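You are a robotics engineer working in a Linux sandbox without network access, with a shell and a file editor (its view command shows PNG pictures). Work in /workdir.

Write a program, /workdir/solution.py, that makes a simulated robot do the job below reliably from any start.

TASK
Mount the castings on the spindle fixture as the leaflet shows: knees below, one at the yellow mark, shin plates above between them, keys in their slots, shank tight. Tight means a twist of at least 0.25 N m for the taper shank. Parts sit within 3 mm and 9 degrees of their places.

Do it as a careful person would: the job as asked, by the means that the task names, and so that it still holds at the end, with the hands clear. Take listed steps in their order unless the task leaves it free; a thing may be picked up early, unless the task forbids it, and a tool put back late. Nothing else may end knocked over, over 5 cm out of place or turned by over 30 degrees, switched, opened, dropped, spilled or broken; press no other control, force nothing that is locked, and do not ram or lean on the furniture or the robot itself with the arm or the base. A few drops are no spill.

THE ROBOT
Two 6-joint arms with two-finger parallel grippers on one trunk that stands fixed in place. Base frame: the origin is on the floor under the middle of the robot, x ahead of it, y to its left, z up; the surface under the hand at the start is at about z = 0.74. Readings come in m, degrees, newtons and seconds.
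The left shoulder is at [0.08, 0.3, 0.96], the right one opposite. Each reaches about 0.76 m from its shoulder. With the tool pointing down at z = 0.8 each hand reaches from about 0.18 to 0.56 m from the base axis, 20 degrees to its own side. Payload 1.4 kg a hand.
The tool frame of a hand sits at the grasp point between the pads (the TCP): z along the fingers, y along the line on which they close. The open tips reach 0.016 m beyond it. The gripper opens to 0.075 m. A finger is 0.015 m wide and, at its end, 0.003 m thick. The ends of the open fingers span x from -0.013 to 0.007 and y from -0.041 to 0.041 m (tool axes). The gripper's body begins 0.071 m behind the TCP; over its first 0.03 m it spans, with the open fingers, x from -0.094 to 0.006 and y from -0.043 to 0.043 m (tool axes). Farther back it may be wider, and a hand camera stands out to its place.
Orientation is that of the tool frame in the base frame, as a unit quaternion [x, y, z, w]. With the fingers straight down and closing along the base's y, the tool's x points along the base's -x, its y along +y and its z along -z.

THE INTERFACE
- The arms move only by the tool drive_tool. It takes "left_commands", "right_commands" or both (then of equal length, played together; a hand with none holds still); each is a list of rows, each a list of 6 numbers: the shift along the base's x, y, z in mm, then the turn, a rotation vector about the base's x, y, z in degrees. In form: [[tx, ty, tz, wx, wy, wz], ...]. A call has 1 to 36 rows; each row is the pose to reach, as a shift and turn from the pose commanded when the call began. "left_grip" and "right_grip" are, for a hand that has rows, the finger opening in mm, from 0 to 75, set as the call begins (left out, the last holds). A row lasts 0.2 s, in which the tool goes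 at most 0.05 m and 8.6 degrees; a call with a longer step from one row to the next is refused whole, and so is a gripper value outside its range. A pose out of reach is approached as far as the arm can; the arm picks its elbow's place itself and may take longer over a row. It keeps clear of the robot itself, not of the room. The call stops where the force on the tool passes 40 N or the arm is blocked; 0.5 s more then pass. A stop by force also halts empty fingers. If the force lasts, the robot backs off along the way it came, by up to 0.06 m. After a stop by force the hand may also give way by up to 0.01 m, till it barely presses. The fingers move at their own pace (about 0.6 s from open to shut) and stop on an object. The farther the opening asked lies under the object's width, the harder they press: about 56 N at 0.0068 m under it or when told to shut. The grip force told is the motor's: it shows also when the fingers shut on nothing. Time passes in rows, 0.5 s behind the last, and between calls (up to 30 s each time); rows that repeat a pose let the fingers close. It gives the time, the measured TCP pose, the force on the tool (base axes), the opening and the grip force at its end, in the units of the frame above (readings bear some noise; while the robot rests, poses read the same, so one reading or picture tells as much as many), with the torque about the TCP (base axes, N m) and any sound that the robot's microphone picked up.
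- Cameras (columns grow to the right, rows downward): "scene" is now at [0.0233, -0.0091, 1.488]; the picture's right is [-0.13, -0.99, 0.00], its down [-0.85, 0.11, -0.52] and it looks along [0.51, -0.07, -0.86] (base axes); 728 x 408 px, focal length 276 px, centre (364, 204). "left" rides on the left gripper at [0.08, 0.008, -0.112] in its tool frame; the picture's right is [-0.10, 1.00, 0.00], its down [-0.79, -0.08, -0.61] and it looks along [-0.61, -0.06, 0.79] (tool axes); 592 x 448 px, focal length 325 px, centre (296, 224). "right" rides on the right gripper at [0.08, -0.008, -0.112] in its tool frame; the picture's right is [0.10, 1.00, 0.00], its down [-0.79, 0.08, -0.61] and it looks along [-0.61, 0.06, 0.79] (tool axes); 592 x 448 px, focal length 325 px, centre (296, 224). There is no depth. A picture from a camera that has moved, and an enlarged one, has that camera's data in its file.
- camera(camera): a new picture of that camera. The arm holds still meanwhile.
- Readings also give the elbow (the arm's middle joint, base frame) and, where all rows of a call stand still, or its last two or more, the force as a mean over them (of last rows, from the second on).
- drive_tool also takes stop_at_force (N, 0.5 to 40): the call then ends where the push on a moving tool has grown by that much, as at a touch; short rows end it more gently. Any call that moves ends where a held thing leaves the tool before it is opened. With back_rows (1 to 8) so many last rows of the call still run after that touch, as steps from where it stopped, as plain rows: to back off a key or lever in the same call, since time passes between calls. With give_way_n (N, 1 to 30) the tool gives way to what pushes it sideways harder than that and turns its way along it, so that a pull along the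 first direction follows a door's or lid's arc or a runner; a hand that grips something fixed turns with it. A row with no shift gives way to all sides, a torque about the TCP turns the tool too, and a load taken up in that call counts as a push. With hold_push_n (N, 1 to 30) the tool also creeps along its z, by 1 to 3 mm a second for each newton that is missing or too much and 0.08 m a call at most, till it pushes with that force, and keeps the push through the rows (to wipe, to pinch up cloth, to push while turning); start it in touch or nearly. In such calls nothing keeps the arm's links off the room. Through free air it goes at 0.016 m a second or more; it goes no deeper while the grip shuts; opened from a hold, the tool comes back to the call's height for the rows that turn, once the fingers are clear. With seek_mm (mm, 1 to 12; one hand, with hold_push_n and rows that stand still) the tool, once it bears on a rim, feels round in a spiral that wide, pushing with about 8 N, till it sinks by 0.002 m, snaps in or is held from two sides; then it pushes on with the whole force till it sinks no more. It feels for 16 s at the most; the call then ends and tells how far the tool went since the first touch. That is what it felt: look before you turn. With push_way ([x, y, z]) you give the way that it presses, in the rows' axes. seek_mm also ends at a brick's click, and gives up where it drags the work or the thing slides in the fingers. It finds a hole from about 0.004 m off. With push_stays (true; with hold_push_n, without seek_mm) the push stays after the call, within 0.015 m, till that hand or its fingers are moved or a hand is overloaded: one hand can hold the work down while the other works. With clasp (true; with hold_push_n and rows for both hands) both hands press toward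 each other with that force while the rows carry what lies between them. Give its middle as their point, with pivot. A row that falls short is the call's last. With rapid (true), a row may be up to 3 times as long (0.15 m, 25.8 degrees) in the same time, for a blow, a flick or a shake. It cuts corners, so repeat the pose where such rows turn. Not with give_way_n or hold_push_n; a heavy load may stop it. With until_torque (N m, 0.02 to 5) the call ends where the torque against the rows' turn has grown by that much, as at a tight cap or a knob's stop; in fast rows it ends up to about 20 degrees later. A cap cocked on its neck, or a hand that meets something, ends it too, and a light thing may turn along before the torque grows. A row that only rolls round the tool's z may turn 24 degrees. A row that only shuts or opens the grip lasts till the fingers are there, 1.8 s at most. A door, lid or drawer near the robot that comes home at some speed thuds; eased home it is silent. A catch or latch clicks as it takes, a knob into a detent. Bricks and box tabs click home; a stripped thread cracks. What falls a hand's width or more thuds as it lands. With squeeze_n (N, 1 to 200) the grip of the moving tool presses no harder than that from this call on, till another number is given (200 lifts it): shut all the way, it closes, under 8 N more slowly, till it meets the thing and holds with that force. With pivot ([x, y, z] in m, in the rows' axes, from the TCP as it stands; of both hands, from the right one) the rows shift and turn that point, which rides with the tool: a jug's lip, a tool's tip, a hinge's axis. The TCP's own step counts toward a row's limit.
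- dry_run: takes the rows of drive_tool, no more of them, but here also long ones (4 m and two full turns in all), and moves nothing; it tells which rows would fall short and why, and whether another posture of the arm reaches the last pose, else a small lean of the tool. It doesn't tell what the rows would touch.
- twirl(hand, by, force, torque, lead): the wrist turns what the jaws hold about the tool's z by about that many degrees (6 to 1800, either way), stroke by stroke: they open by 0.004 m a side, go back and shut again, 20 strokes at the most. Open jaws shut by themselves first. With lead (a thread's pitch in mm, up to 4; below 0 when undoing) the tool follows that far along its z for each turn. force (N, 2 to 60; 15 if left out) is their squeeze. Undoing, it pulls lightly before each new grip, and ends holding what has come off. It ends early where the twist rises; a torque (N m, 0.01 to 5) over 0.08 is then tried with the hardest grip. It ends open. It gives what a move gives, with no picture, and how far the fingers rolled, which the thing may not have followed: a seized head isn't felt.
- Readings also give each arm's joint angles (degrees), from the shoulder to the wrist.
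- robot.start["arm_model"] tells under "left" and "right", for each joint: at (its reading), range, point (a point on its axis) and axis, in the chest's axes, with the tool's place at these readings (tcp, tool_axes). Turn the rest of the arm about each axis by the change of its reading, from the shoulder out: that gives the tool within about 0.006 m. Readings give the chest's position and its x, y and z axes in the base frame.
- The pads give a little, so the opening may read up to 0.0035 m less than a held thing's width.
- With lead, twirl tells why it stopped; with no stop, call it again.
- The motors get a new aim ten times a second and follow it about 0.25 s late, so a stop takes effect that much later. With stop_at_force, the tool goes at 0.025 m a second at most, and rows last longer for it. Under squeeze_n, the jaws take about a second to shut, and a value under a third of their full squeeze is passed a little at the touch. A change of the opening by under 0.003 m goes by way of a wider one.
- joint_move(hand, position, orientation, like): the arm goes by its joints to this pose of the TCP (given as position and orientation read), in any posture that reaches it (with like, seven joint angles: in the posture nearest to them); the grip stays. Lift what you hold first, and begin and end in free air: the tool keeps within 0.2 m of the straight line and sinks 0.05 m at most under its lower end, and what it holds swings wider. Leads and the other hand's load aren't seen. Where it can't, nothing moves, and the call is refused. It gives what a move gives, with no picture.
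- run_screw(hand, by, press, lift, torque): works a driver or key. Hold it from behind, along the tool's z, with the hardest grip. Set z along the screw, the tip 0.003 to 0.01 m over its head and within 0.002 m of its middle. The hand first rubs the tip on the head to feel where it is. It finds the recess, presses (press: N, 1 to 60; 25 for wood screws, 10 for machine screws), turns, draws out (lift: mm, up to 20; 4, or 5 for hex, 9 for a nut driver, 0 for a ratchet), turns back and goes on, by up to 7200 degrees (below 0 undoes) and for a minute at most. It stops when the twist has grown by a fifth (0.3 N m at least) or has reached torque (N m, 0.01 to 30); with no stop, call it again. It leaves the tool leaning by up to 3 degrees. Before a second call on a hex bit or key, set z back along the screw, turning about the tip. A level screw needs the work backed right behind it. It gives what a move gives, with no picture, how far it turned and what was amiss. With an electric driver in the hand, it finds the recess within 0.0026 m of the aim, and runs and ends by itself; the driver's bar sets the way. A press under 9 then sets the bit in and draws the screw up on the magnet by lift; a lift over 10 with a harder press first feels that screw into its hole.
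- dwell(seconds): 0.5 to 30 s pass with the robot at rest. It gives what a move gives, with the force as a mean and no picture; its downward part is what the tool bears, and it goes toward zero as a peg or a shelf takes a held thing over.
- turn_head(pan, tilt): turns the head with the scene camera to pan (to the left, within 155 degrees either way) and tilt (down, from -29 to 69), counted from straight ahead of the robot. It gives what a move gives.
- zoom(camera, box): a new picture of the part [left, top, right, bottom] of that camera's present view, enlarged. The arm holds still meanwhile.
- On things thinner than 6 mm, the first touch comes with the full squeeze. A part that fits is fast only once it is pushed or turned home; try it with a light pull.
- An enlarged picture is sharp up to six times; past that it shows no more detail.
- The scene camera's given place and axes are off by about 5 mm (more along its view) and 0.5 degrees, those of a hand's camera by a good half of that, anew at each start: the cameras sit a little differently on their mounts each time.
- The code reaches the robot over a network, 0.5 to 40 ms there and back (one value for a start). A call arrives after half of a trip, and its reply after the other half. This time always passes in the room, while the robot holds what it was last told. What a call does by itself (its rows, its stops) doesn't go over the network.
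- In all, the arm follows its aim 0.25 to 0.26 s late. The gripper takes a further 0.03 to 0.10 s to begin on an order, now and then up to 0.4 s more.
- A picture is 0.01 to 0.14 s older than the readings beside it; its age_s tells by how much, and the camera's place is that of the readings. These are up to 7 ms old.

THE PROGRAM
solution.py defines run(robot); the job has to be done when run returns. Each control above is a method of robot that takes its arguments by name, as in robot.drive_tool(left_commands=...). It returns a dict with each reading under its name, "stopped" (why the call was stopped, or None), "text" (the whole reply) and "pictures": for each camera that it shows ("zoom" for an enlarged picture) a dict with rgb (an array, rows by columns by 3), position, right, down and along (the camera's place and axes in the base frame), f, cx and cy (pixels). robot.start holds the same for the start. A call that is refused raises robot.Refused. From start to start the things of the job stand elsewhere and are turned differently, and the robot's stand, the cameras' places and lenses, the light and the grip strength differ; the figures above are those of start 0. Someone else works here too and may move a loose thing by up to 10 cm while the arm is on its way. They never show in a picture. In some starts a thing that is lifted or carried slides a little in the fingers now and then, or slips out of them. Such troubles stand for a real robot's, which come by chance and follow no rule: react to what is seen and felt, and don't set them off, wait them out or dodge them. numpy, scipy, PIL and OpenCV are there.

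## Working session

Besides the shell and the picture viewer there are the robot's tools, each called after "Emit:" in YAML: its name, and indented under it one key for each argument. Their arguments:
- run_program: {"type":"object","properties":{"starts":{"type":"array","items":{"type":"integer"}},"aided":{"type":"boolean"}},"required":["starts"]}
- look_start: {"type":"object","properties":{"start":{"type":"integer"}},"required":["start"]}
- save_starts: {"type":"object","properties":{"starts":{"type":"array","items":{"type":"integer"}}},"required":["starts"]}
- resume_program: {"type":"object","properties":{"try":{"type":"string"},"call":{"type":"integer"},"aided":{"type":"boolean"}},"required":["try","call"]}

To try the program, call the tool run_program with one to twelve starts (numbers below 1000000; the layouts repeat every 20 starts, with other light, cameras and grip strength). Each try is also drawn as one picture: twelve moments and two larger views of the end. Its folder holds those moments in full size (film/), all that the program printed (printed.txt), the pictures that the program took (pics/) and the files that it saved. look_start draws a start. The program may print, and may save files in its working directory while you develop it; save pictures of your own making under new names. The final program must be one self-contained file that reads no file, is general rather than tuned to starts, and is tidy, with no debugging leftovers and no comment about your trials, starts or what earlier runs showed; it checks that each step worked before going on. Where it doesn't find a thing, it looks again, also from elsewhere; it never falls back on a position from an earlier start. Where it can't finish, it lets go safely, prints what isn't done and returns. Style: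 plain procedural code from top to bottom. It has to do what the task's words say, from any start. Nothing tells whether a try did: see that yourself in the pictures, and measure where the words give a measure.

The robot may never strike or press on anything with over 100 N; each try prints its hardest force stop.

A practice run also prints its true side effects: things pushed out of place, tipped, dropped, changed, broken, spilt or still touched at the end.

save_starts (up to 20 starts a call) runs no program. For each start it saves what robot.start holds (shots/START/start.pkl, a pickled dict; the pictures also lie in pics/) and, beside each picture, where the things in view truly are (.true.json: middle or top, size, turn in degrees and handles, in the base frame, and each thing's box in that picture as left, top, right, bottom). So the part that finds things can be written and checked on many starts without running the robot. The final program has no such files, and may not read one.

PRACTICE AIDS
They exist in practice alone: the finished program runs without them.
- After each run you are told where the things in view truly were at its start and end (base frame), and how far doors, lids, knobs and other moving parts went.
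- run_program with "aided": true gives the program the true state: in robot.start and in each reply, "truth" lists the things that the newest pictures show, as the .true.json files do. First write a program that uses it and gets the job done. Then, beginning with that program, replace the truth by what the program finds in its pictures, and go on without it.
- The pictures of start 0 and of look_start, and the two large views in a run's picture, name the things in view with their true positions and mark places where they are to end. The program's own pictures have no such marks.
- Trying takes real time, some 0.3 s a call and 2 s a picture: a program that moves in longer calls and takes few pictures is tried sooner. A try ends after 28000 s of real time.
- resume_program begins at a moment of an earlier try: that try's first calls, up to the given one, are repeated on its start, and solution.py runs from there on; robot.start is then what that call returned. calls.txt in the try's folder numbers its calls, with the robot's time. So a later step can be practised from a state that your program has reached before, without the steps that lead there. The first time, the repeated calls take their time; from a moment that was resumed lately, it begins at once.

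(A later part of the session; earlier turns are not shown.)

Emit:
run_program:
  starts: [3042,20012,21033,22054,23075,24096,25117,26138,27159,28162,29195,30216]

```text
start 3042: the program ran to its end; ended at 1423 s after 796 calls; force stops 0; side effects: none; picture: runs/040_start3042/film.png
truly, at the start (base frame, m): star deck middle [0.547, -0.297, 0.752], turned -31.0 degrees; socket bush middle [0.471, 0.176, 0.757], turned -132.0 degrees; small knee casting middle [0.637, 0.265, 0.781], turned -99.0 degrees; socket bush middle [0.364, -0.012, 0.757], turned 127.0 degrees; small knee casting middle [0.599, 0.193, 0.77], turned -69.0 degrees; socket bush middle [0.383, -0.22, 0.757], turned 99.0 degrees; small knee casting middle [0.637, 0.095, 0.781], turned -83.0 degrees; star deck middle [0.555, -0.504, 0.752], turned 3.0 degrees; socket bush middle [0.391, 0.198, 0.757], turned 155.0 degrees; small shin plate middle [0.557, 0.265, 0.77], turned -99.0 degrees; socket bush middle [0.759, 0.165, 0.757], turned -177.0 degrees; small shin plate middle [0.556, 0.179, 0.77], turned -80.0 degrees; socket bush middle [0.406, 0.255, 0.757], turned 101.0 degrees; small shin plate middle [0.557, 0.095, 0.77], turned -83.0 degrees; spacer tube middle [0.376, -0.118, 0.772], turned -50.0 degrees; rack flange middle [0.387, -0.394, 0.745], turned -29.0 degrees
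truly, at the end (base frame, m): star deck middle [0.535, -0.1, 0.782], turned -90.0 degrees; socket bush middle [0.583, -0.159, 0.791], turned -150.0 degrees; small knee casting middle [0.582, -0.04, 0.819], turned 151.0 degrees; small knee casting middle [0.478, -0.101, 0.819], turned -90.0 degrees; socket bush middle [0.48, -0.1, 0.791], turned 90.0 degrees; small knee casting middle [0.584, -0.16, 0.819], turned 30.0 degrees; star deck middle [0.561, -0.1, 0.872], turned 90.0 degrees; socket bush middle [0.616, -0.1, 0.881], turned 90.0 degrees; small shin plate middle [0.617, -0.1, 0.898], turned 91.0 degrees; socket bush middle [0.514, -0.158, 0.881], turned 150.0 degrees; small shin plate middle [0.513, -0.041, 0.898], turned -150.0 degrees; socket bush middle [0.514, -0.041, 0.881], turned 30.0 degrees; small shin plate middle [0.514, -0.159, 0.898], turned -30.0 degrees; spacer tube middle [0.549, -0.101, 0.827], turned -52.0 degrees; collar middle [0.548, -0.1, 0.896], turned 7.0 degrees; rack flange middle [0.548, -0.099, 0.912], turned 0.0 degrees
Done: all parts are mounted and the shank is tight.

start 20012: the program ran to its end; ended at 17 s after 30 calls; force stops 0; side effects: none; picture: runs/040_start20012/film.png
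truly, at the start (base frame, m): star deck middle [0.532, -0.125, 0.752], turned -113.0 degrees; socket bush middle [0.385, 0.319, 0.757], turned 119.0 degrees; small knee casting middle [0.581, 0.459, 0.781], turned -96.0 degrees; socket bush middle [0.642, 0.078, 0.757], turned -65.0 degrees; small knee casting middle [0.585, 0.374, 0.781], turned -88.0 degrees; socket bush middle [0.332, 0.249, 0.757], turned -3.0 degrees; small knee casting middle [0.589, 0.288, 0.781], turned -80.0 degrees; star deck middle [0.502, -0.427, 0.752], turned -13.0 degrees; socket bush middle [0.321, 0.443, 0.757], turned 0.0 degrees; small shin plate middle [0.501, 0.455, 0.77], turned -96.0 degrees; socket bush middle [0.401, -0.044, 0.757], turned -160.0 degrees; small shin plate middle [0.487, 0.379, 0.77], turned 16.0 degrees; socket bush middle [0.336, 0.12, 0.757], turned 161.0 degrees; small shin plate middle [0.508, 0.285, 0.77], turned -80.0 degrees; spacer tube middle [0.597, 0.112, 0.772], turned 68.0 degrees; collar middle [0.37, -0.398, 0.751], turned -97.0 degrees
truly, at the end (base frame, m): star deck middle [0.532, -0.125, 0.752], turned -113.0 degrees; socket bush middle [0.385, 0.319, 0.757], turned 119.0 degrees; small knee casting middle [0.581, 0.459, 0.781], turned -96.0 degrees; socket bush middle [0.642, 0.078, 0.757], turned -65.0 degrees; small knee casting middle [0.585, 0.374, 0.781], turned -88.0 degrees; socket bush middle [0.332, 0.249, 0.757], turned -3.0 degrees; small knee casting middle [0.589, 0.288, 0.781], turned -80.0 degrees; star deck middle [0.502, -0.427, 0.752], turned -13.0 degrees; socket bush middle [0.321, 0.443, 0.757], turned 0.0 degrees; small shin plate middle [0.501, 0.455, 0.77], turned -96.0 degrees; socket bush middle [0.401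, -0.044, 0.757], turned -160.0 degrees; small shin plate middle [0.487, 0.379, 0.77], turned 16.0 degrees; socket bush middle [0.336, 0.12, 0.757], turned 161.0 degrees; small shin plate middle [0.508, 0.285, 0.77], turned -80.0 degrees; spacer tube middle [0.597, 0.112, 0.772], turned 68.0 degrees; collar middle [0.37, -0.398, 0.751], turned -97.0 degrees
Nothing is done: the fixture wasn't found.

start 21033: the program ran to its end; ended at 1696 s after 906 calls; force stops 0; side effects: none; picture: runs/040_start21033/film.png
truly, at the start (base frame, m): star deck middle [0.513, -0.16, 0.752], turned -109.0 degrees; socket bush middle [0.316, 0.141, 0.757], turned 10.0 degrees; small knee casting middle [0.583, 0.328, 0.78], turned 12.0 degrees; socket bush middle [0.402, 0.146, 0.757], turned 51.0 degrees; small knee casting middle [0.62, 0.273, 0.781], turned -76.0 degrees; socket bush middle [0.354, 0.026, 0.757], turned 0.0 degrees; small knee casting middle [0.614, 0.188, 0.781], turned -87.0 degrees; star deck middle [0.583, -0.485, 0.752], turned 70.0 degrees; socket bush middle [0.315, 0.202, 0.757], turned -117.0 degrees; small shin plate middle [0.547, 0.364, 0.77], turned -103.0 degrees; socket bush middle [0.539, 0.504, 0.757], turned -63.0 degrees; small shin plate middle [0.54, 0.279, 0.77], turned -95.0 degrees; socket bush middle [0.322, 0.403, 0.757], turned -123.0 degrees; small shin plate middle [0.534, 0.194, 0.77], turned -87.0 degrees; spacer tube middle [0.629, 0.027, 0.772], turned 49.0 degrees; collar middle [0.403, -0.344, 0.751], turned 9.0 degrees
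truly, at the end (base frame, m): star deck middle [0.485, 0.0, 0.782], turned -90.0 degrees; socket bush middle [0.465, -0.06, 0.881], turned -29.0 degrees; small knee casting middle [0.429, 0.001, 0.819], turned -90.0 degrees; socket bush middle [0.566, 0.001, 0.881], turned 91.0 degrees; small knee casting middle [0.532, -0.06, 0.819], turned 30.0 degrees; socket bush middle [0.463, 0.058, 0.881], turned 31.0 degrees; small knee casting middle [0.531, 0.061, 0.819], turned 150.0 degrees; star deck middle [0.511, 0.0, 0.872], turned 91.0 degrees; socket bush middle [0.531, -0.059, 0.791], turned -150.0 degrees; small shin plate middle [0.568, 0.001, 0.898], turned 91.0 degrees; socket bush middle [0.43, 0.0, 0.791], turned -90.0 degrees; small shin plate middle [0.463, 0.059, 0.898], turned -149.0 degrees; socket bush middle [0.532, 0.059, 0.791], turned 150.0 degrees; small shin plate middle [0.464, -0.061, 0.898], turned -29.0 degrees; spacer tube middle [0.499, 0.0, 0.827], turned 8.0 degrees; collar middle [0.498, -0.001, 0.896], turned 66.0 degrees
A knee has slipped out of the fingers.
Done: all parts are mounted and the shank is tight.

start 22054: the program ran to its end; ended at 1431 s after 809 calls; force stops 0; side effects: none; picture: runs/040_start22054/film.png
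truly, at the start (base frame, m): star deck middle [0.575, -0.132, 0.752], turned -104.0 degrees; socket bush middle [0.317, 0.277, 0.757], turned 36.0 degrees; small knee casting middle [0.584, 0.407, 0.781], turned -81.0 degrees; socket bush middle [0.384, 0.462, 0.757], turned 16.0 degrees; small knee casting middle [0.611, 0.326, 0.781], turned -73.0 degrees; socket bush middle [0.389, 0.161, 0.757], turned -51.0 degrees; small knee casting middle [0.638, 0.245, 0.781], turned -65.0 degrees; star deck middle [0.592, -0.418, 0.752], turned -149.0 degrees; socket bush middle [0.508, 0.132, 0.757], turned -161.0 degrees; small shin plate middle [0.508, 0.382, 0.77], turned -81.0 degrees; socket bush middle [0.331, 0.397, 0.757], turned 64.0 degrees; small shin plate middle [0.535, 0.301, 0.77], turned -73.0 degrees; socket bush middle [0.311, 0.081, 0.757], turned 67.0 degrees; small shin plate middle [0.561, 0.22, 0.77], turned -65.0 degrees; spacer tube middle [0.27, -0.143, 0.772], turned -57.0 degrees; collar middle [0.373, -0.263, 0.751], turned 14.0 degrees
truly, at the end (base frame, m): star deck middle [0.485, 0.0, 0.782], turned -90.0 degrees; socket bush middle [0.463, -0.058, 0.881], turned -31.0 degrees; small knee casting middle [0.533, 0.06, 0.819], turned 150.0 degrees; socket bush middle [0.43, -0.001, 0.791], turned -90.0 degrees; small knee casting middle [0.533, -0.06, 0.819], turned 31.0 degrees; socket bush middle [0.566, -0.001, 0.881], turned -91.0 degrees; small knee casting middle [0.429, -0.001, 0.819], turned -90.0 degrees; star deck middle [0.491, -0.012, 0.872], turned -31.0 degrees; socket bush middle [0.532, 0.059, 0.791], turned 150.0 degrees; small shin plate middle [0.464, 0.061, 0.898], turned -150.0 degrees; socket bush middle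 [0.465, 0.06, 0.881], turned 29.0 degrees; small shin plate middle [0.568, -0.002, 0.898], turned 91.0 degrees; socket bush middle [0.532, -0.059, 0.791], turned 30.0 degrees; small shin plate middle [0.462, -0.06, 0.898], turned -31.0 degrees; spacer tube middle [0.499, -0.001, 0.827], turned -7.0 degrees; collar middle [0.499, 0.0, 0.896], turned 44.0 degrees
Done: all parts are mounted and the shank is tight.

start 23075: the program ran to its end; ended at 2226 s after 1128 calls; force stops 0; side effects: none; picture: runs/040_start23075/film.png
truly, at the start (base frame, m): star deck middle [0.557, -0.183, 0.752], turned -143.0 degrees; socket bush middle [0.368, 0.171, 0.757], turned -1.0 degrees; small knee casting middle [0.594, 0.39, 0.781], turned -86.0 degrees; socket bush middle [0.327, 0.053, 0.757], turned 49.0 degrees; small knee casting middle [0.613, 0.307, 0.781], turned -78.0 degrees; socket bush middle [0.546, 0.127, 0.757], turned 93.0 degrees; small knee casting middle [0.765, 0.322, 0.759], turned 132.0 degrees; star deck middle [0.492, -0.466, 0.752], turned 42.0 degrees; socket bush middle [0.307, 0.208, 0.757], turned -76.0 degrees; small shin plate middle [0.516, 0.372, 0.77], turned -86.0 degrees; socket bush middle [0.431, 0.385, 0.757], turned 70.0 degrees; small shin plate middle [0.535, 0.289, 0.77], turned -78.0 degrees; socket bush middle [0.333, 0.258, 0.757], turned 6.0 degrees; small shin plate middle [0.554, 0.206, 0.77], turned -70.0 degrees; spacer tube middle [0.404, -0.132, 0.772], turned -113.0 degrees; collar middle [0.35, -0.066, 0.751], turned 76.0 degrees
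truly, at the end (base frame, m): star deck middle [0.505, 0.012, 0.782], turned 150.0 degrees; socket bush middle [0.532, 0.06, 0.791], turned -30.0 degrees; small knee casting middle [0.532, 0.061, 0.819], turned 150.0 degrees; socket bush middle [0.463, -0.058, 0.881], turned -31.0 degrees; small knee casting middle [0.532, -0.06, 0.819], turned 31.0 degrees; socket bush middle [0.532, -0.059, 0.791], turned 30.0 degrees; small knee casting middle [0.429, 0.001, 0.819], turned -91.0 degrees; star deck middle [0.511, 0.0, 0.872], turned 89.0 degrees; socket bush middle [0.465, 0.059, 0.881], turned -151.0 degrees; small shin plate middle [0.567, -0.001, 0.898], turned 86.0 degrees; socket bush middle [0.566, -0.001, 0.881], turned 89.0 degrees; small shin plate middle [0.464, 0.06, 0.898], turned -149.0 degrees; socket bush middle [0.43, 0.0, 0.791], turned -90.0 degrees; small shin plate middle [0.462, -0.058, 0.898], turned -30.0 degrees; spacer tube middle [0.498, 0.0, 0.827], turned -97.0 degrees; collar middle [0.499, 0.0, 0.896], turned 89.0 degrees
A deck has slipped out of the fingers.
Done: all parts are mounted and the shank is tight.

start 24096: the program ran to its end; ended at 1429 s after 791 calls; force stops 0; side effects: none; picture: runs/040_start24096/film.png
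truly, at the start (base frame, m): star deck middle [0.536, -0.215, 0.752], turned -109.0 degrees; socket bush middle [0.747, 0.17, 0.757], turned 100.0 degrees; small knee casting middle [0.576, 0.292, 0.781], turned -97.0 degrees; socket bush middle [0.415, 0.246, 0.757], turned -137.0 degrees; small knee casting middle [0.579, 0.207, 0.781], turned -89.0 degrees; socket bush middle [0.371, 0.085, 0.757], turned 92.0 degrees; small knee casting middle [0.61, 0.081, 0.767], turned 171.0 degrees; star deck middle [0.58, -0.481, 0.752], turned -153.0 degrees; socket bush middle [0.425, 0.119, 0.757], turned 117.0 degrees; small shin plate middle [0.496, 0.289, 0.77], turned -97.0 degrees; socket bush middle [0.39, 0.036, 0.757], turned 6.0 degrees; small shin plate middle [0.498, 0.204, 0.77], turned -89.0 degrees; socket bush middle [0.373, 0.175, 0.757], turned -175.0 degrees; small shin plate middle [0.497, 0.095, 0.77], turned 39.0 degrees; spacer tube middle [0.381, -0.351, 0.772], turned 56.0 degrees; collar middle [0.343, -0.031, 0.751], turned 21.0 degrees
truly, at the end (base frame, m): star deck middle [0.484, -0.05, 0.782], turned -90.0 degrees; socket bush middle [0.464, -0.11, 0.881], turned -30.0 degrees; small knee casting middle [0.533, 0.01, 0.819], turned 151.0 degrees; socket bush middle [0.532, -0.109, 0.791], turned -150.0 degrees; small knee casting middle [0.533, -0.11, 0.819], turned 30.0 degrees; socket bush middle [0.464, 0.009, 0.881], turned 30.0 degrees; small knee casting middle [0.429, -0.05, 0.819], turned -91.0 degrees; star deck middle [0.491, -0.062, 0.872], turned -30.0 degrees; socket bush middle [0.566, -0.05, 0.881], turned 90.0 degrees; small shin plate middle [0.463, 0.01, 0.898], turned -150.0 degrees; socket bush middle [0.43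, -0.05, 0.791], turned 90.0 degrees; small shin plate middle [0.464, -0.111, 0.898], turned -31.0 degrees; socket bush middle [0.532, 0.009, 0.791], turned 150.0 degrees; small shin plate middle [0.567, -0.05, 0.898], turned 91.0 degrees; spacer tube middle [0.498, -0.05, 0.827], turned 71.0 degrees; collar middle [0.499, -0.05, 0.896], turned 22.0 degrees
Done: all parts are mounted and the shank is tight.

start 25117: the program ran to its end; ended at 1288 s after 711 calls; force stops 0; side effects: none; picture: runs/040_start25117/film.png
truly, at the start (base frame, m): star deck middle [0.466, -0.274, 0.752], turned 108.0 degrees; socket bush middle [0.331, 0.119, 0.757], turned -111.0 degrees; small knee casting middle [0.548, 0.263, 0.781], turned -97.0 degrees; socket bush middle [0.386, 0.132, 0.757], turned 103.0 degrees; small knee casting middle [0.551, 0.178, 0.781], turned -89.0 degrees; socket bush middle [0.552, -0.037, 0.757], turned -26.0 degrees; small knee casting middle [0.554, 0.093, 0.781], turned -81.0 degrees; star deck middle [0.53, -0.535, 0.752], turned 52.0 degrees; socket bush middle [0.356, 0.317, 0.757], turned -159.0 degrees; small shin plate middle [0.468, 0.26, 0.77], turned -97.0 degrees; socket bush middle [0.47, 0.017, 0.757], turned 77.0 degrees; small shin plate middle [0.471, 0.175, 0.77], turned -89.0 degrees; socket bush middle [0.303, 0.359, 0.757], turned -44.0 degrees; small shin plate middle [0.474, 0.09, 0.77], turned -81.0 degrees; spacer tube middle [0.314, -0.185, 0.772], turned 127.0 degrees; collar middle [0.301, -0.307, 0.751], turned -14.0 degrees
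truly, at the end (base frame, m): star deck middle [0.455, -0.111, 0.782], turned 31.0 degrees; socket bush middle [0.516, -0.1, 0.881], turned -90.0 degrees; small knee casting middle [0.483, -0.16, 0.819], turned 31.0 degrees; socket bush middle [0.38, -0.101, 0.791], turned 91.0 degrees; small knee casting middle [0.482, -0.039, 0.819], turned 151.0 degrees; socket bush middle [0.483, -0.159, 0.791], turned 31.0 degrees; small knee casting middle [0.378, -0.1, 0.819], turned -90.0 degrees; star deck middle [0.461, -0.1, 0.872], turned 90.0 degrees; socket bush middle [0.414, -0.159, 0.881], turned 150.0 degrees; small shin plate middle [0.517, -0.099, 0.898], turned 89.0 degrees; socket bush middle [0.481, -0.04, 0.791], turned 151.0 degrees; small shin plate middle [0.413, -0.04, 0.898], turned -150.0 degrees; socket bush middle [0.414, -0.041, 0.881], turned -150.0 degrees; small shin plate middle [0.414, -0.16, 0.898], turned -30.0 degrees; spacer tube middle [0.447, -0.1, 0.827], turned 140.0 degrees; collar middle [0.448, -0.099, 0.896], turned 12.0 degrees
Done: all parts are mounted and the shank is tight.

start 26138: the program ran to its end; ended at 1339 s after 765 calls; force stops 0; side effects: none; picture: runs/040_start26138/film.png
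truly, at the start (base frame, m): star deck middle [0.6, -0.314, 0.752], turned 54.0 degrees; socket bush middle [0.338, 0.112, 0.757], turned -170.0 degrees; small knee casting middle [0.642, 0.276, 0.781], turned -98.0 degrees; socket bush middle [0.316, 0.292, 0.757], turned 97.0 degrees; small knee casting middle [0.644, 0.19, 0.781], turned -90.0 degrees; socket bush middle [0.518, 0.021, 0.757], turned -5.0 degrees; small knee casting middle [0.646, 0.105, 0.781], turned -82.0 degrees; star deck middle [0.61, -0.531, 0.752], turned 93.0 degrees; socket bush middle [0.366, 0.255, 0.757], turned 61.0 degrees; small shin plate middle [0.547, 0.266, 0.77], turned -33.0 degrees; socket bush middle [0.354, -0.076, 0.757], turned -65.0 degrees; small shin plate middle [0.564, 0.188, 0.77], turned -90.0 degrees; socket bush middle [0.434, 0.064, 0.757], turned -151.0 degrees; small shin plate middle [0.566, 0.103, 0.77], turned -82.0 degrees; spacer tube middle [0.398, -0.254, 0.772], turned -76.0 degrees; collar middle [0.448, -0.45, 0.751], turned 149.0 degrees
truly, at the end (base frame, m): star deck middle [0.505, -0.112, 0.782], turned 30.0 degrees; socket bush middle [0.532, -0.16, 0.791], turned -150.0 degrees; small knee casting middle [0.533, -0.04, 0.819], turned 150.0 degrees; socket bush middle [0.463, -0.159, 0.881], turned -31.0 degrees; small knee casting middle [0.533, -0.161, 0.819], turned 30.0 degrees; socket bush middle [0.532, -0.041, 0.791], turned -30.0 degrees; small knee casting middle [0.429, -0.1, 0.819], turned -91.0 degrees; star deck middle [0.492, -0.088, 0.872], turned -151.0 degrees; socket bush middle [0.566, -0.1, 0.881], turned 91.0 degrees; small shin plate middle [0.462, -0.16, 0.898], turned -32.0 degrees; socket bush middle [0.43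, -0.101, 0.791], turned -90.0 degrees; small shin plate middle [0.568, -0.1, 0.898], turned 93.0 degrees; socket bush middle [0.465, -0.04, 0.881], turned -151.0 degrees; small shin plate middle [0.465, -0.039, 0.898], turned -151.0 degrees; spacer tube middle [0.498, -0.101, 0.827], turned -65.0 degrees; collar middle [0.499, -0.1, 0.896], turned -165.0 degrees
Done: all parts are mounted and the shank is tight.

start 27159: the program ran to its end; ended at 1453 s after 823 calls; force stops 0; side effects: none; picture: runs/040_start27159/film.png
truly, at the start (base frame, m): star deck middle [0.536, -0.311, 0.752], turned -93.0 degrees; socket bush middle [0.375, 0.026, 0.757], turned -150.0 degrees; small knee casting middle [0.578, 0.259, 0.781], turned -101.0 degrees; socket bush middle [0.33, -0.122, 0.757], turned -5.0 degrees; small knee casting middle [0.576, 0.174, 0.781], turned -93.0 degrees; socket bush middle [0.398, -0.055, 0.757], turned -133.0 degrees; small knee casting middle [0.573, 0.089, 0.781], turned -85.0 degrees; star deck middle [0.578, -0.55, 0.752], turned 115.0 degrees; socket bush middle [0.411, 0.176, 0.757], turned 79.0 degrees; small shin plate middle [0.488, 0.275, 0.77], turned 60.0 degrees; socket bush middle [0.396, 0.366, 0.757], turned -32.0 degrees; small shin plate middle [0.495, 0.176, 0.77], turned -93.0 degrees; socket bush middle [0.336, -0.025, 0.757], turned -160.0 degrees; small shin plate middle [0.493, 0.091, 0.77], turned -85.0 degrees; spacer tube middle [0.653, -0.157, 0.772], turned 132.0 degrees; collar middle [0.406, -0.357, 0.751], turned 130.0 degrees
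truly, at the end (base frame, m): star deck middle [0.484, -0.1, 0.782], turned -90.0 degrees; socket bush middle [0.532, -0.159, 0.791], turned -150.0 degrees; small knee casting middle [0.534, -0.04, 0.819], turned 149.0 degrees; socket bush middle [0.566, -0.1, 0.881], turned -90.0 degrees; small knee casting middle [0.533, -0.16, 0.819], turned 30.0 degrees; socket bush middle [0.533, -0.041, 0.791], turned 150.0 degrees; small knee casting middle [0.429, -0.098, 0.819], turned -91.0 degrees; star deck middle [0.492, -0.088, 0.872], turned -150.0 degrees; socket bush middle [0.43, -0.099, 0.791], turned 90.0 degrees; small shin plate middle [0.567, -0.1, 0.898], turned 91.0 degrees; socket bush middle [0.464, -0.158, 0.881], turned -30.0 degrees; small shin plate middle [0.463, -0.04, 0.898], turned -149.0 degrees; socket bush middle [0.464, -0.041, 0.881], turned -150.0 degrees; small shin plate middle [0.465, -0.159, 0.898], turned -31.0 degrees; spacer tube middle [0.499, -0.1, 0.827], turned 100.0 degrees; collar middle [0.498, -0.1, 0.896], turned 174.0 degrees
A flange has slipped out of the fingers.
Done: all parts are mounted and the shank is tight.

start 28162: the program ran to its end; ended at 1440 s after 815 calls; force stops 0; side effects: none; picture: runs/040_start28162/film.png
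truly, at the start (base frame, m): star deck middle [0.547, -0.297, 0.752], turned -31.0 degrees; socket bush middle [0.471, 0.176, 0.757], turned -132.0 degrees; small knee casting middle [0.637, 0.265, 0.781], turned -99.0 degrees; socket bush middle [0.364, -0.012, 0.757], turned 127.0 degrees; small knee casting middle [0.599, 0.193, 0.77], turned -69.0 degrees; socket bush middle [0.383, -0.22, 0.757], turned 99.0 degrees; small knee casting middle [0.637, 0.095, 0.781], turned -83.0 degrees; star deck middle [0.555, -0.504, 0.752], turned 3.0 degrees; socket bush middle [0.391, 0.198, 0.757], turned 155.0 degrees; small shin plate middle [0.557, 0.265, 0.77], turned -99.0 degrees; socket bush middle [0.759, 0.165, 0.757], turned -177.0 degrees; small shin plate middle [0.556, 0.179, 0.77], turned -80.0 degrees; socket bush middle [0.406, 0.255, 0.757], turned 101.0 degrees; small shin plate middle [0.557, 0.095, 0.77], turned -83.0 degrees; spacer tube middle [0.376, -0.118, 0.772], turned -50.0 degrees; rack flange middle [0.387, -0.394, 0.745], turned -29.0 degrees
truly, at the end (base frame, m): star deck middle [0.535, -0.1, 0.782], turned -89.0 degrees; socket bush middle [0.583, -0.159, 0.791], turned -149.0 degrees; small knee casting middle [0.582, -0.04, 0.819], turned 151.0 degrees; small knee casting middle [0.479, -0.1, 0.819], turned -90.0 degrees; socket bush middle [0.48, -0.1, 0.791], turned 91.0 degrees; small knee casting middle [0.584, -0.16, 0.819], turned 31.0 degrees; star deck middle [0.562, -0.1, 0.872], turned 90.0 degrees; socket bush middle [0.617, -0.1, 0.881], turned 90.0 degrees; small shin plate middle [0.618, -0.099, 0.898], turned 89.0 degrees; socket bush middle [0.515, -0.04, 0.881], turned -150.0 degrees; small shin plate middle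 [0.514, -0.039, 0.898], turned -149.0 degrees; socket bush middle [0.514, -0.159, 0.881], turned 149.0 degrees; small shin plate middle [0.514, -0.16, 0.898], turned -31.0 degrees; spacer tube middle [0.548, -0.1, 0.827], turned -62.0 degrees; collar middle [0.549, -0.1, 0.896], turned -5.0 degrees; rack flange middle [0.548, -0.099, 0.912], turned 1.0 degrees
Done: all parts are mounted and the shank is tight.

start 29195: the program ran to its end; ended at 1605 s after 865 calls; force stops 0; side effects: none; picture: runs/040_start29195/film.png
truly, at the start (base frame, m): star deck middle [0.557, -0.183, 0.752], turned -143.0 degrees; socket bush middle [0.368, 0.171, 0.757], turned -1.0 degrees; small knee casting middle [0.594, 0.39, 0.781], turned -86.0 degrees; socket bush middle [0.327, 0.053, 0.757], turned 49.0 degrees; small knee casting middle [0.613, 0.307, 0.781], turned -78.0 degrees; socket bush middle [0.546, 0.127, 0.757], turned 93.0 degrees; small knee casting middle [0.765, 0.322, 0.759], turned 132.0 degrees; star deck middle [0.492, -0.466, 0.752], turned 42.0 degrees; socket bush middle [0.307, 0.208, 0.757], turned -76.0 degrees; small shin plate middle [0.516, 0.372, 0.77], turned -86.0 degrees; socket bush middle [0.431, 0.385, 0.757], turned 70.0 degrees; small shin plate middle [0.535, 0.289, 0.77], turned -78.0 degrees; socket bush middle [0.333, 0.258, 0.757], turned 6.0 degrees; small shin plate middle [0.554, 0.206, 0.77], turned -70.0 degrees; spacer tube middle [0.404, -0.132, 0.772], turned -113.0 degrees; collar middle [0.35, -0.066, 0.751], turned 76.0 degrees
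truly, at the end (base frame, m): star deck middle [0.505, 0.012, 0.782], turned 150.0 degrees; socket bush middle [0.533, 0.059, 0.791], turned -30.0 degrees; small knee casting middle [0.533, -0.06, 0.819], turned 29.0 degrees; socket bush middle [0.464, -0.059, 0.881], turned -29.0 degrees; small knee casting middle [0.534, 0.06, 0.819], turned 150.0 degrees; socket bush middle [0.532, -0.059, 0.791], turned 30.0 degrees; small knee casting middle [0.429, 0.001, 0.819], turned -91.0 degrees; star deck middle [0.511, 0.0, 0.872], turned 91.0 degrees; socket bush middle [0.463, 0.058, 0.881], turned -149.0 degrees; small shin plate middle [0.568, 0.001, 0.898], turned 88.0 degrees; socket bush middle [0.566, 0.001, 0.881], turned 90.0 degrees; small shin plate middle [0.462, 0.059, 0.898], turned -149.0 degrees; socket bush middle [0.43, 0.001, 0.791], turned -90.0 degrees; small shin plate middle [0.464, -0.06, 0.898], turned -27.0 degrees; spacer tube middle [0.498, 0.0, 0.827], turned -98.0 degrees; collar middle [0.498, -0.001, 0.896], turned 87.0 degrees
Done: all parts are mounted and the shank is tight.

start 30216: the program ran to its end; ended at 1325 s after 751 calls; force stops 0; side effects: none; picture: runs/040_start30216/film.png
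truly, at the start (base frame, m): star deck middle [0.536, -0.215, 0.752], turned -109.0 degrees; socket bush middle [0.747, 0.17, 0.757], turned 100.0 degrees; small knee casting middle [0.576, 0.292, 0.781], turned -97.0 degrees; socket bush middle [0.415, 0.246, 0.757], turned -137.0 degrees; small knee casting middle [0.579, 0.207, 0.781], turned -89.0 degrees; socket bush middle [0.371, 0.085, 0.757], turned 92.0 degrees; small knee casting middle [0.61, 0.081, 0.767], turned 171.0 degrees; star deck middle [0.58, -0.481, 0.752], turned -153.0 degrees; socket bush middle [0.425, 0.119, 0.757], turned 117.0 degrees; small shin plate middle [0.496, 0.289, 0.77], turned -97.0 degrees; socket bush middle [0.39, 0.036, 0.757], turned 6.0 degrees; small shin plate middle [0.498, 0.204, 0.77], turned -89.0 degrees; socket bush middle [0.373, 0.175, 0.757], turned -175.0 degrees; small shin plate middle [0.497, 0.095, 0.77], turned 39.0 degrees; spacer tube middle [0.381, -0.351, 0.772], turned 56.0 degrees; collar middle [0.343, -0.031, 0.751], turned 21.0 degrees
truly, at the end (base frame, m): star deck middle [0.485, -0.05, 0.782], turned -90.0 degrees; socket bush middle [0.465, 0.009, 0.881], turned 30.0 degrees; small knee casting middle [0.429, -0.049, 0.819], turned -90.0 degrees; socket bush middle [0.532, -0.109, 0.791], turned -151.0 degrees; small knee casting middle [0.533, -0.11, 0.819], turned 29.0 degrees; socket bush middle [0.566, -0.051, 0.881], turned 90.0 degrees; small knee casting middle [0.534, 0.01, 0.819], turned 150.0 degrees; star deck middle [0.491, -0.062, 0.872], turned -30.0 degrees; socket bush middle [0.43, -0.049, 0.791], turned 90.0 degrees; small shin plate middle [0.464, 0.01, 0.898], turned -150.0 degrees; socket bush middle [0.463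, -0.109, 0.881], turned -30.0 degrees; small shin plate middle [0.463, -0.111, 0.898], turned -32.0 degrees; socket bush middle [0.533, 0.009, 0.791], turned 150.0 degrees; small shin plate middle [0.568, -0.051, 0.898], turned 90.0 degrees; spacer tube middle [0.498, -0.049, 0.827], turned 70.0 degrees; collar middle [0.498, -0.049, 0.896], turned 21.0 degrees
Done: all parts are mounted and the shank is tight.
```

```bash
cd /workdir; ls runs/040_start20012/pics | head -20; cat src/55_find.py; cat src/50_vision.py
```

```text
000_left.json
000_left.png
000_right.json
000_right.png
000_scene.json
000_scene.png
005_zoom.json
005_zoom.png
006_zoom.json
006_zoom.png
007_zoom.json
007_zoom.png
008_zoom.json
008_zoom.png
009_zoom.json
009_zoom.png
010_zoom.json
010_zoom.png
012_zoom.json
012_zoom.png
# ---------------------------------------------------------------- finding the parts on the table

ALOFT = 45     # a part whose middle is higher above the table lies on the stack


def on_level(view, pixels, z):
    """Where the rays through the pixels come down to the height z."""
    rays = np.c_[(pixels - view["centre"]) / view["f"], np.ones(len(pixels))] @ view["T"][:3, :3].T
    return view["T"][:3, 3] + rays * (z - view["T"][2, 3]) / rays[:, 2:]


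def stitched(tiles):
    """Two rows of three enlargements as one view, with their exposures evened out."""
    def join(a, b):
        return np.concatenate([a, b * np.median(a[-2:].sum(0) / (b[:2].sum(0) + 0.1), 0)])
    rows = [functools.reduce(join, [tile["rgb"].astype("f4").swapaxes(0, 1) for tile in tiles[k:k + 3]]).swapaxes(0, 1) for k in (0, 3)]
    return dict(tiles[0], rgb=join(*rows), levels={})


def covered(view, parts, grow):
    """The pixels that the parts account for: all of a small part, the edges and labels of one that may bear others."""
    mask = np.zeros(view["rgb"].shape[:2], "u1")
    for shape, T in things(parts) + view["hands"]:
        if "labels" in shape:
            mask[tuple(project(view, outline(view, [(shape, T)], (), 3000)[0]).round().astype(int).T[::-1])] = 1
        for face in project(view, apply(T, shape.get("labels", shape["faces"]))).round().astype("i4"):
            cv2.fillConvexPoly(mask, face, 1)
    return cv2.dilate(mask, np.ones((grow, grow))) > 0


def morphed(mask, operation, size):
    return cv2.morphologyEx(mask.astype("u1"), operation, np.ones((size, size))) > 0


def colours(view):
    """Where the view is yellow, red and blue, and where it has edges."""
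    red, green, blue = cv2.split(view["rgb"] / np.median(view["rgb"][::8, ::8], (0, 1)))
    return np.minimum(red, green) > 1.15 * blue, red > 1.25 * green, blue > 1.12 * red, norm(view["slope"]) > 6


def hull(mask):
    return cv2.fillConvexPoly(np.zeros(mask.shape, "u1"), cv2.convexHull(np.argwhere(mask)[:, ::-1]), 1) > 0


def regions(view):
    """The free table top in an overview, and the bulky white or yellow things that stand at its back."""
    labels = cv2.connectedComponents((~morphed(norm(view["slope"]) > 2.5, cv2.MORPH_CLOSE, 7)).astype("u1"), connectivity=4)[1]
    central = labels[tuple(project(view, grid(100, 4) * (1, 4, 0) + (460, 0, TABLE)).astype(int).T[::-1])]
    bare = np.isin(labels, central[central > 0])
    white = morphed(view["rgb"][..., 1] > 1.13 * np.median(view["rgb"][bare, 1]), cv2.MORPH_CLOSE, 7).astype("u1")
    white[0] = 1
    cv2.drawContours(white, cv2.findContours(white, cv2.RETR_EXTERNAL, cv2.CHAIN_APPROX_SIMPLE)[0], -1, 1, -1)
    yellow = morphed(morphed(colours(view)[0], cv2.MORPH_OPEN, 3), cv2.MORPH_CLOSE, 51)
    foreign = np.zeros(bare.shape, bool)
    for mask, size in ((white, 31), (yellow, 5)):
        labels = cv2.connectedComponents(morphed(mask, cv2.MORPH_OPEN, size).astype("u1"))[1]
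        for k in set(labels[:40].ravel()) - {0}:
            foreign |= hull(labels == k)
    return dict(table=morphed(hull(bare), cv2.MORPH_ERODE, 5) & ~morphed(foreign, cv2.MORPH_DILATE, 11), foreign=foreign)


def patches(full, kind, known):
    """Patches of the kind's colour, or else of edges, that neither the known parts nor the foreign things account for."""
    view = reduced(full, 1)
    mask = colours(view)[dict(fixture=0, tray=1, deck=2).get(kind, 3)] & full.get("table", True) & ~covered(view, known, 5)
    mask = morphed(mask, cv2.MORPH_CLOSE, 9)
    labels = cv2.connectedComponents(mask.astype("u1"))[1]
    labels *= morphed(mask, cv2.MORPH_OPEN, 3)
    return [np.argwhere(labels == k)[:, ::-1] for k in np.flatnonzero(np.bincount(labels.ravel()) > 25)[1:]]


def spots(full, kind, known):
    """Places where a part of this kind may be, those with the broadest patches first. On the shiny fixture a patch says less."""
    shape, found = SHAPES[kind], []
    for pixels in patches(full, kind, known):
        points = on_level(reduced(full, 1), pixels, TABLE + (MARK if kind == "fixture" else shape["middle"])[2])
        while len(points) > 25:
            centre = points[points[:, 0].argmin()]
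            for _ in range(4):
                near = norm(points - centre) < (shape["radius"] + 8 if kind in ("tray", "deck") else 30)
                centre = points[near].mean(0)
            if near.sum() > (300 if kind in ("tray", "deck") else 30):
                shiny = bool(known) and (abs(apply(inv(known[0]["T"]), centre)[:2]) < 95).all()
                found.append((near.sum() * np.linalg.eigvalsh(np.cov(points[near].T))[1] / (1 + 4 * shiny), centre))
            points = points[~near]
    return [centre for _, centre in sorted(found, key=lambda spot: -spot[0])]


def resting(kind, R, spot, known):
    """The pose of a part that is turned by R and rests with its middle over the spot."""
    ground = TABLE
    for part in known:
        half, top = dict(fixture=((85, 85), 10), tray=((80, 128), 8)).get(part["kind"], ((0, 0), 0))
        if (abs(apply(inv(part["T"]), spot)[:2]) < half).all():
            ground = TABLE + top
    shape = SHAPES[kind]
    return pose((*(spot - R @ shape["middle"])[:2], ground - (shape["corners"] @ R[2]).min()), R)


def attitudes(kind, fallen):
    """The ways in which a part may be turned: upright, or else lying in any other way."""
    step, sector = dict(fixture=8, tray=5, deck=6).get(kind, 15), 360 // len(symmetries(kind))
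    if not fallen:
        return [rot(Z * a * RAD) for a in range(0, sector, step)]
    ups = [(lean, way) for lean in range(18, 181, 18) for way in np.linspace(0, sector, int(sector / 18.1 * np.sin(lean * RAD)) + 2)[1:]]
    return [rot(Z * a * RAD) @ rot(Y * lean * RAD) @ rot(Z * way * RAD) for lean, way in ups for a in range(0, 360, step)]


def likeness(full, part, share, known):
    """The share of a part's edges that were found, more or less as its shade and its place speak for it."""
    view = reduced(full, 1)
    points = outline(view, things([part]), (), 200)[0]
    free = ~hidden(view["T"][:3, 3], points, things(known) + view["hands"])
    sunk = apply(part["T"], SHAPES[part["kind"]]["corners"])[:, 2].min() < TABLE - 8
    if sunk or free.sum() < 15 or any(norm(middle(part) - middle(other)) < 18 for other in known if other["kind"] != "tray"):
        return 0.0
    u, v = project(view, 0.75 * points[free] + 0.25 * points[free].mean(0)).round().astype(int).T
    shade = np.percentile(view["rgb"][v, u, 1], 70) / np.median(view["rgb"][::8, ::8, 1])
    in_cup = part["kind"] in CASTINGS and part["T"][2, 2] > 0.99 and any(
        norm(apply(tray["T"], CUPS) - part["T"][:3, 3]).min() < 4 for tray in known if tray["kind"] == "tray")
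    new = ~covered(view, known, 3)[tuple(project(view, points[free]).round().astype(int).T[::-1])]
    return share * np.interp(new.sum() / len(points), (0, 0.2, 0.45), (0, 0.7, 1)) + 0.12 * in_cup - 0.25 * (part["kind"] == "bush" and shade < 1.1)


def slid(views, shape, T, ray):
    """The pose along the ray at which the shape fits the views best."""
    shifts, scores = np.outer(np.linspace(-50, 50, 51), ray), np.zeros(51)
    for view in views:
        points, ways = outline(view, [(shape, T)], view["hands"], 150)
        scores += edge_scores(view, points, ways, shifts) if len(points) > 12 else 0
    return shifted(T, shifts[np.argmax((scores + 0.01) * (1 - 0.15 * norm(shifts) / 50))])


def matches(views, kind, places, known, turns):
    """Parts of this kind as they fit the views near the places, the best first. At a high place a part lies on the stack."""
    shape, others = SHAPES[kind], things(known)
    large, aloft, fits = shape["radius"] > 60, places[0][2] > TABLE + ALOFT, []
    coarse = [reduced(view, level_for(view, places[0], 2.6 if large else 1.3)) for view in views]
    coarse = [dict(each, maps=np.where(np.pad(covered(each, known, 3), 1), np.float32(0.3), edge_maps(each))) for each in coarse]
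    for view, masked in zip(views, coarse):
        trials = []
        for spot in places:
            here = []
            for R in turns:
                T = pose(spot - R @ (MARK if kind == "fixture" else shape["middle"]), R) if aloft or kind == "fixture" else resting(kind, R, spot, known)
                D, score = search(masked, [(shape, T)], 90 if aloft else 40 if len(turns) < 300 else 28, (), not aloft, 120)
                here.append((score, D @ T))
            trials += sorted(here, key=lambda trial: -trial[0])[:2 + len(turns) // 50]
        for share, T in sorted(trials, key=lambda trial: -trial[0])[:30]:
            T = T if aloft else resting(kind, T[:3, :3], apply(T, shape["middle"]), [] if large else known)
            doubt = spread(5, 1, 0.2, 10) if T[2, 2] > 0.99 and len(views) == 1 else spread(5, 5, 12, 12)
            T = align([view], [(shape, T)], doubt, others, scales=(2.6 if large else 1.3, 1.3))[0] @ T
            if len(views) > 1:
                T = slid(coarse, shape, T, unit(apply(T, shape["middle"]) - view["T"][:3, 3]))
            D, share, _ = align(views, [(shape, T)], doubt, others, scales=(2.6, 1.3, 0.7, 0.7)[len(views) == 1:])
            fits.append(dict(kind=kind, T=D @ T))
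            fits[-1]["score"] = max(likeness(each, fits[-1], share, known) for each in views)
    return sorted(fits, key=lambda part: -part["score"])


def find(view, kind, count, known):
    """Up to so many more upright parts of this kind in the overview."""
    found = []
    for enough in dict(tray=(0.4, 0.3), knee=(0.6, 0.6)).get(kind, (0.6, 0.52)):
        places = spots(view, kind, known + found)[:30] if len(found) < count else []
        for part in matches([view], kind, places, known + found, attitudes(kind, False)) if places else ():
            if len(found) < count and part["score"] > enough and all(
                    norm(middle(part) - middle(other)) > 0.8 * SHAPES[kind]["radius"] for other in found):
                found.append(part)
    return found


def clutter(full):
    """Points on the near sides of the foreign things."""
    columns = np.flatnonzero(full["foreign"].any(0))[::3]
    rows = len(full["foreign"]) - full["foreign"][::-1, columns].argmax(0)
    feet = on_level(reduced(full, 1), np.c_[columns, rows], TABLE)
    return np.concatenate([feet + (0.15 * z, 0, z) for z in range(0, 200, 6)])


# ---------------------------------------------------------------- matching shapes to pictures

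def project(view, points):
    c = apply(inv(view["T"]), points)
    return view["centre"] + view["f"] * c[..., :2] / np.maximum(c[..., 2:], 1)


def inside(view, pixels, margin=3):
    return ((pixels > margin) & (pixels < np.array(view["rgb"].shape[1::-1]) - 1 - margin)).all(-1)


def hidden(eye, points, things):
    """Which points lie behind one of the things, each a shape and its pose."""
    out = np.zeros(len(points), bool)
    for shape, T in things:
        e = apply(inv(T), eye)
        rays, to_middle = (points - eye) @ T[:3, :3], shape["middle"] - e
        reach = norm(rays)
        ahead = np.clip(rays @ to_middle / reach, 0, reach)
        near = np.flatnonzero(~out & (norm(rays * (ahead / reach)[:, None] - to_middle) < shape["radius"]))
        if len(near):
            faces = shape["faces"] - e
            cones = np.linalg.inv(faces[(faces[:, 0] * shape["normal"]).sum(1) < -0.01]).astype("f4")
            rays = (rays * (1 - 0.7 / reach)[:, None])[near].astype("f4")
            a, b, c = (rays @ cones[:, :, k].T for k in range(3))
            out[near] = ((np.minimum(np.minimum(a, b), c) > 1e-4) & (a + b + c > 1)).any(1)
    return out


def outline(view, things, others=(), most=700):
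    """Points and directions of those edges of the things that show in the view."""
    eye, points, ways = view["T"][:3, 3], [], []
    for shape, T in things:
        rays = apply(inv(T), eye) - shape["points"]
        one, other = np.einsum("ij,ij->i", rays, shape["one"]) > 0, np.einsum("ij,ij->i", rays, shape["other"]) > 0
        shows = (one != other) | (shape["sharp"] & one)
        points.append(apply(T, shape["points"][shows]))
        ways.append(shape["way"][shows] @ T[:3, :3].T)
    points, ways = np.concatenate(points), np.concatenate(ways)
    keep = np.flatnonzero(inside(view, project(view, points)) & (abs((unit(points - eye) * ways).sum(1)) < 0.97))
    keep = np.random.default_rng(0).permutation(keep)[:most * 2]
    keep = keep[~hidden(eye, points[keep], [*things, *others])][:most]
    return points[keep], ways[keep]


def across(view, points, ways):
    """Pixels of edge points, and the unit normals of their edges in the picture."""
    pixels = project(view, points)
    return pixels, unit(project(view, points + 0.1 * ways) - pixels)[..., ::-1] * (1, -1)


def reduced(view, level):
    """The view at half its size for each level, with its gradients."""
    if level not in view["levels"]:
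        rgb = np.sqrt(view["rgb"].astype("f4") + 10) * 21
        for _ in range(level):
            rgb = cv2.pyrDown(rgb)
        rgb = cv2.GaussianBlur(rgb, (0, 0), 0.5 if level else 0.9)
        gx, gy = cv2.Scharr(rgb, -1, 1, 0) / 32, cv2.Scharr(rgb, -1, 0, 1) / 32
        best = (gx ** 2 + gy ** 2).argmax(2)[..., None]
        slope = np.concatenate([np.take_along_axis(g, best, 2) for g in (gx, gy)], 2)
        view["levels"][level] = dict(rgb=rgb, slope=slope, f=view["f"] / 2 ** level, centre=view["centre"] / 2 ** level)
    view["levels"][level].update(T=view["T"], hands=view["hands"])
    return view["levels"][level]


def level_for(view, point, mm_a_pixel):
    return int(np.clip(np.round(np.log2(mm_a_pixel * view["f"] / norm(point - view["T"][:3, 3]))), 0, 3))


def edge_offsets(view, pixels, normals, span):
    """How far along each normal the picture has edges, and how clear these are."""
    steps = np.arange(-span - 3, span + 4)
    at = (pixels[:, None] + normals[:, None] * steps[:, None]).astype("f4")
    tangent = (normals[:, None, ::-1] * (1.5, -1.5)).astype("f4")
    g = sum(cv2.remap(view["slope"], at + k * tangent, None, cv2.INTER_LINEAR) for k in (-1, 0, 1)) / 3
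    m = abs((g * normals[:, None]).sum(2))
    left, mid, right = m[:, 2:-4], m[:, 3:-3], m[:, 4:-2]
    rise = np.maximum(mid - np.minimum(m[:, :-6], m[:, 6:]) - 0.3, 0)
    peak = (mid > left) & (mid >= right) & (mid > 0.92 * norm(g[:, 3:-3]))
    offsets = steps[3:-3] + peak * 0.5 * (right - left) / np.maximum(2 * mid - left - right, 1e-6)
    return offsets, peak * rise / (rise + 0.8)


def moved(D, things):
    return [(shape, D @ T) for shape, T in things]


def align(views, things, doubt, others=(), centre=None, scales=(0.8, 0.35, 0.15), first=np.zeros(6)):
    """Moves the things as one, within the doubt, until their edges lie on those of the views.

    Gives the motion, the share of the edges that were found, and how firmly they fix the motion.
    Outlines may look a little swollen or shrunk: that is a seventh unknown beside the motion."""
    centre = apply(things[-1][1], things[-1][0]["middle"]) if centre is None else centre
    doubt = block_diag(doubt, 0.25)
    amount, share, firm = np.r_[first, 0], 0.0, np.zeros((7, 7))
    for scale in scales:
        change, found = doubt[:6] @ amount, []
        for full in views:
            view = reduced(full, level_for(full, centre, scale))
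            points, ways = outline(view, moved(about(centre, change), things), [*others, *view["hands"]])
            if len(points) > 8:
                pixels, normals = across(view, points, ways)
                pull = np.stack([((project(view, points + 0.01 * e) - pixels) * normals).sum(1) * 100 for e in (X, Y, Z)], 1)
                trust = 1 / (0.3 ** 2 + (0.12 * norm(pull)) ** 2) / max(len(points) / 40, 4)
                arms = points - centre - change[:3]
                found.append((np.c_[pull, np.cross(arms, pull), (arms * pull).sum(1) / norm(points.std(0))], trust,
                              *edge_offsets(view, pixels, normals, 5)))
        if not found:
            break
        J, trust, offsets, clear = map(np.concatenate, zip(*found))
        A, first = J @ doubt, amount
        for width in (2.5, 2.0, 1.6, 1.3, 1.0, 1.0, 0.8, 0.8, 0.8):
            votes = clear * np.exp(-0.5 * ((offsets - (A @ (amount - first))[:, None]) / width) ** 2)
            total = votes.sum(1) + 1e-9
            weight = trust * total / (total + 0.15)
            aim = (votes * offsets).sum(1) / total + A @ first
            amount = np.linalg.solve((A.T * weight) @ A + np.eye(len(amount)), A.T @ (weight * aim))
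        share = (clear * np.exp(-0.5 * ((offsets - (A @ (amount - first))[:, None]) / 1.3) ** 2)).max(1).mean()
        firm = (J.T * weight) @ J
    return about(centre, doubt[:6] @ amount), share, (firm - np.outer(firm[6], firm[6]) / (firm[6, 6] + 16))[:6, :6]


def edge_maps(view):
    """For eight directions, how near each pixel is to an edge of that direction."""
    if "maps" not in view:
        gx, gy = view["slope"][..., 0], view["slope"][..., 1]
        size = np.hypot(gx, gy)
        rise = np.maximum(size - 0.7 * cv2.morphologyEx(size, cv2.MORPH_OPEN, np.ones((5, 5))) - 0.3, 0)
        clear = (cv2.Canny((gx * 20).astype("i2"), (gy * 20).astype("i2"), 12, 24, L2gradient=True) > 0) * rise / (rise + 1.2)
        angle = np.arctan2(gy, gx) * 8 / np.pi
        maps = []
        for k in range(8):
            ridge = (clear * (abs((angle - k + 4) % 8 - 4) < 0.95)).astype("f4")
            rings = [cv2.dilate(ridge, cv2.getStructuringElement(cv2.MORPH_ELLIPSE, (n, n))) for n in (3, 5)]
            maps.append(0.2 * ridge + 0.4 * rings[0] + 0.4 * rings[1])
        view["maps"] = np.pad(maps, ((0, 0), (1, 1), (1, 1)))
    return view["maps"]


def edge_scores(view, points, ways, shifts):
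    """The share of the edge points that the view shows, for each of the shifts in space."""
    maps = edge_maps(view)
    normals = across(view, points, ways)[1]
    k = np.round(np.arctan2(normals[:, 1], normals[:, 0]) * 8 / np.pi).astype(int) % 8
    p, s = apply(inv(view["T"]), points).astype("f4"), (shifts @ view["T"][:3, :3]).astype("f4")
    depth = np.maximum(p[:, 2] + s[:, 2:], 1) / np.float32(view["f"])
    u, v = (np.clip((p[:, i] + s[:, i:i + 1]) / depth + np.float32(view["centre"][i] + 1.5), 0, maps.shape[2 - i] - 1).astype("i4")
            for i in (0, 1))
    return maps[k, v, u].mean(1)


def grid(reach, step, axes=(X, Y)):
    k = np.arange(-int(reach / step), int(reach / step) + 1) * step
    shifts = np.stack(np.meshgrid(k, k), -1).reshape(-1, 2)
    return shifts[norm(shifts) <= reach] @ np.array(axes)


def search(view, things, reach, others=(), level=False, most=400):
    """The shift, across the view or level, that best lays the things on the view's edges, and its score."""
    points, ways = outline(view, things, others, most)
    if len(points) < 12:
        return np.eye(4), 0.0
    ray = points.mean(0) - view["T"][:3, 3]
    right = unit(np.cross(view["T"][:3, 1], ray))
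    shifts = grid(reach, 1.5 * norm(ray) / view["f"], (X, Y) if level else (right, np.cross(unit(ray), right)))
    scores = edge_scores(view, points, ways, shifts)
    best = np.argmax(scores * (1 - 0.12 * (norm(shifts) / reach) ** 2))
    return pose(shifts[best]), scores[best]
```

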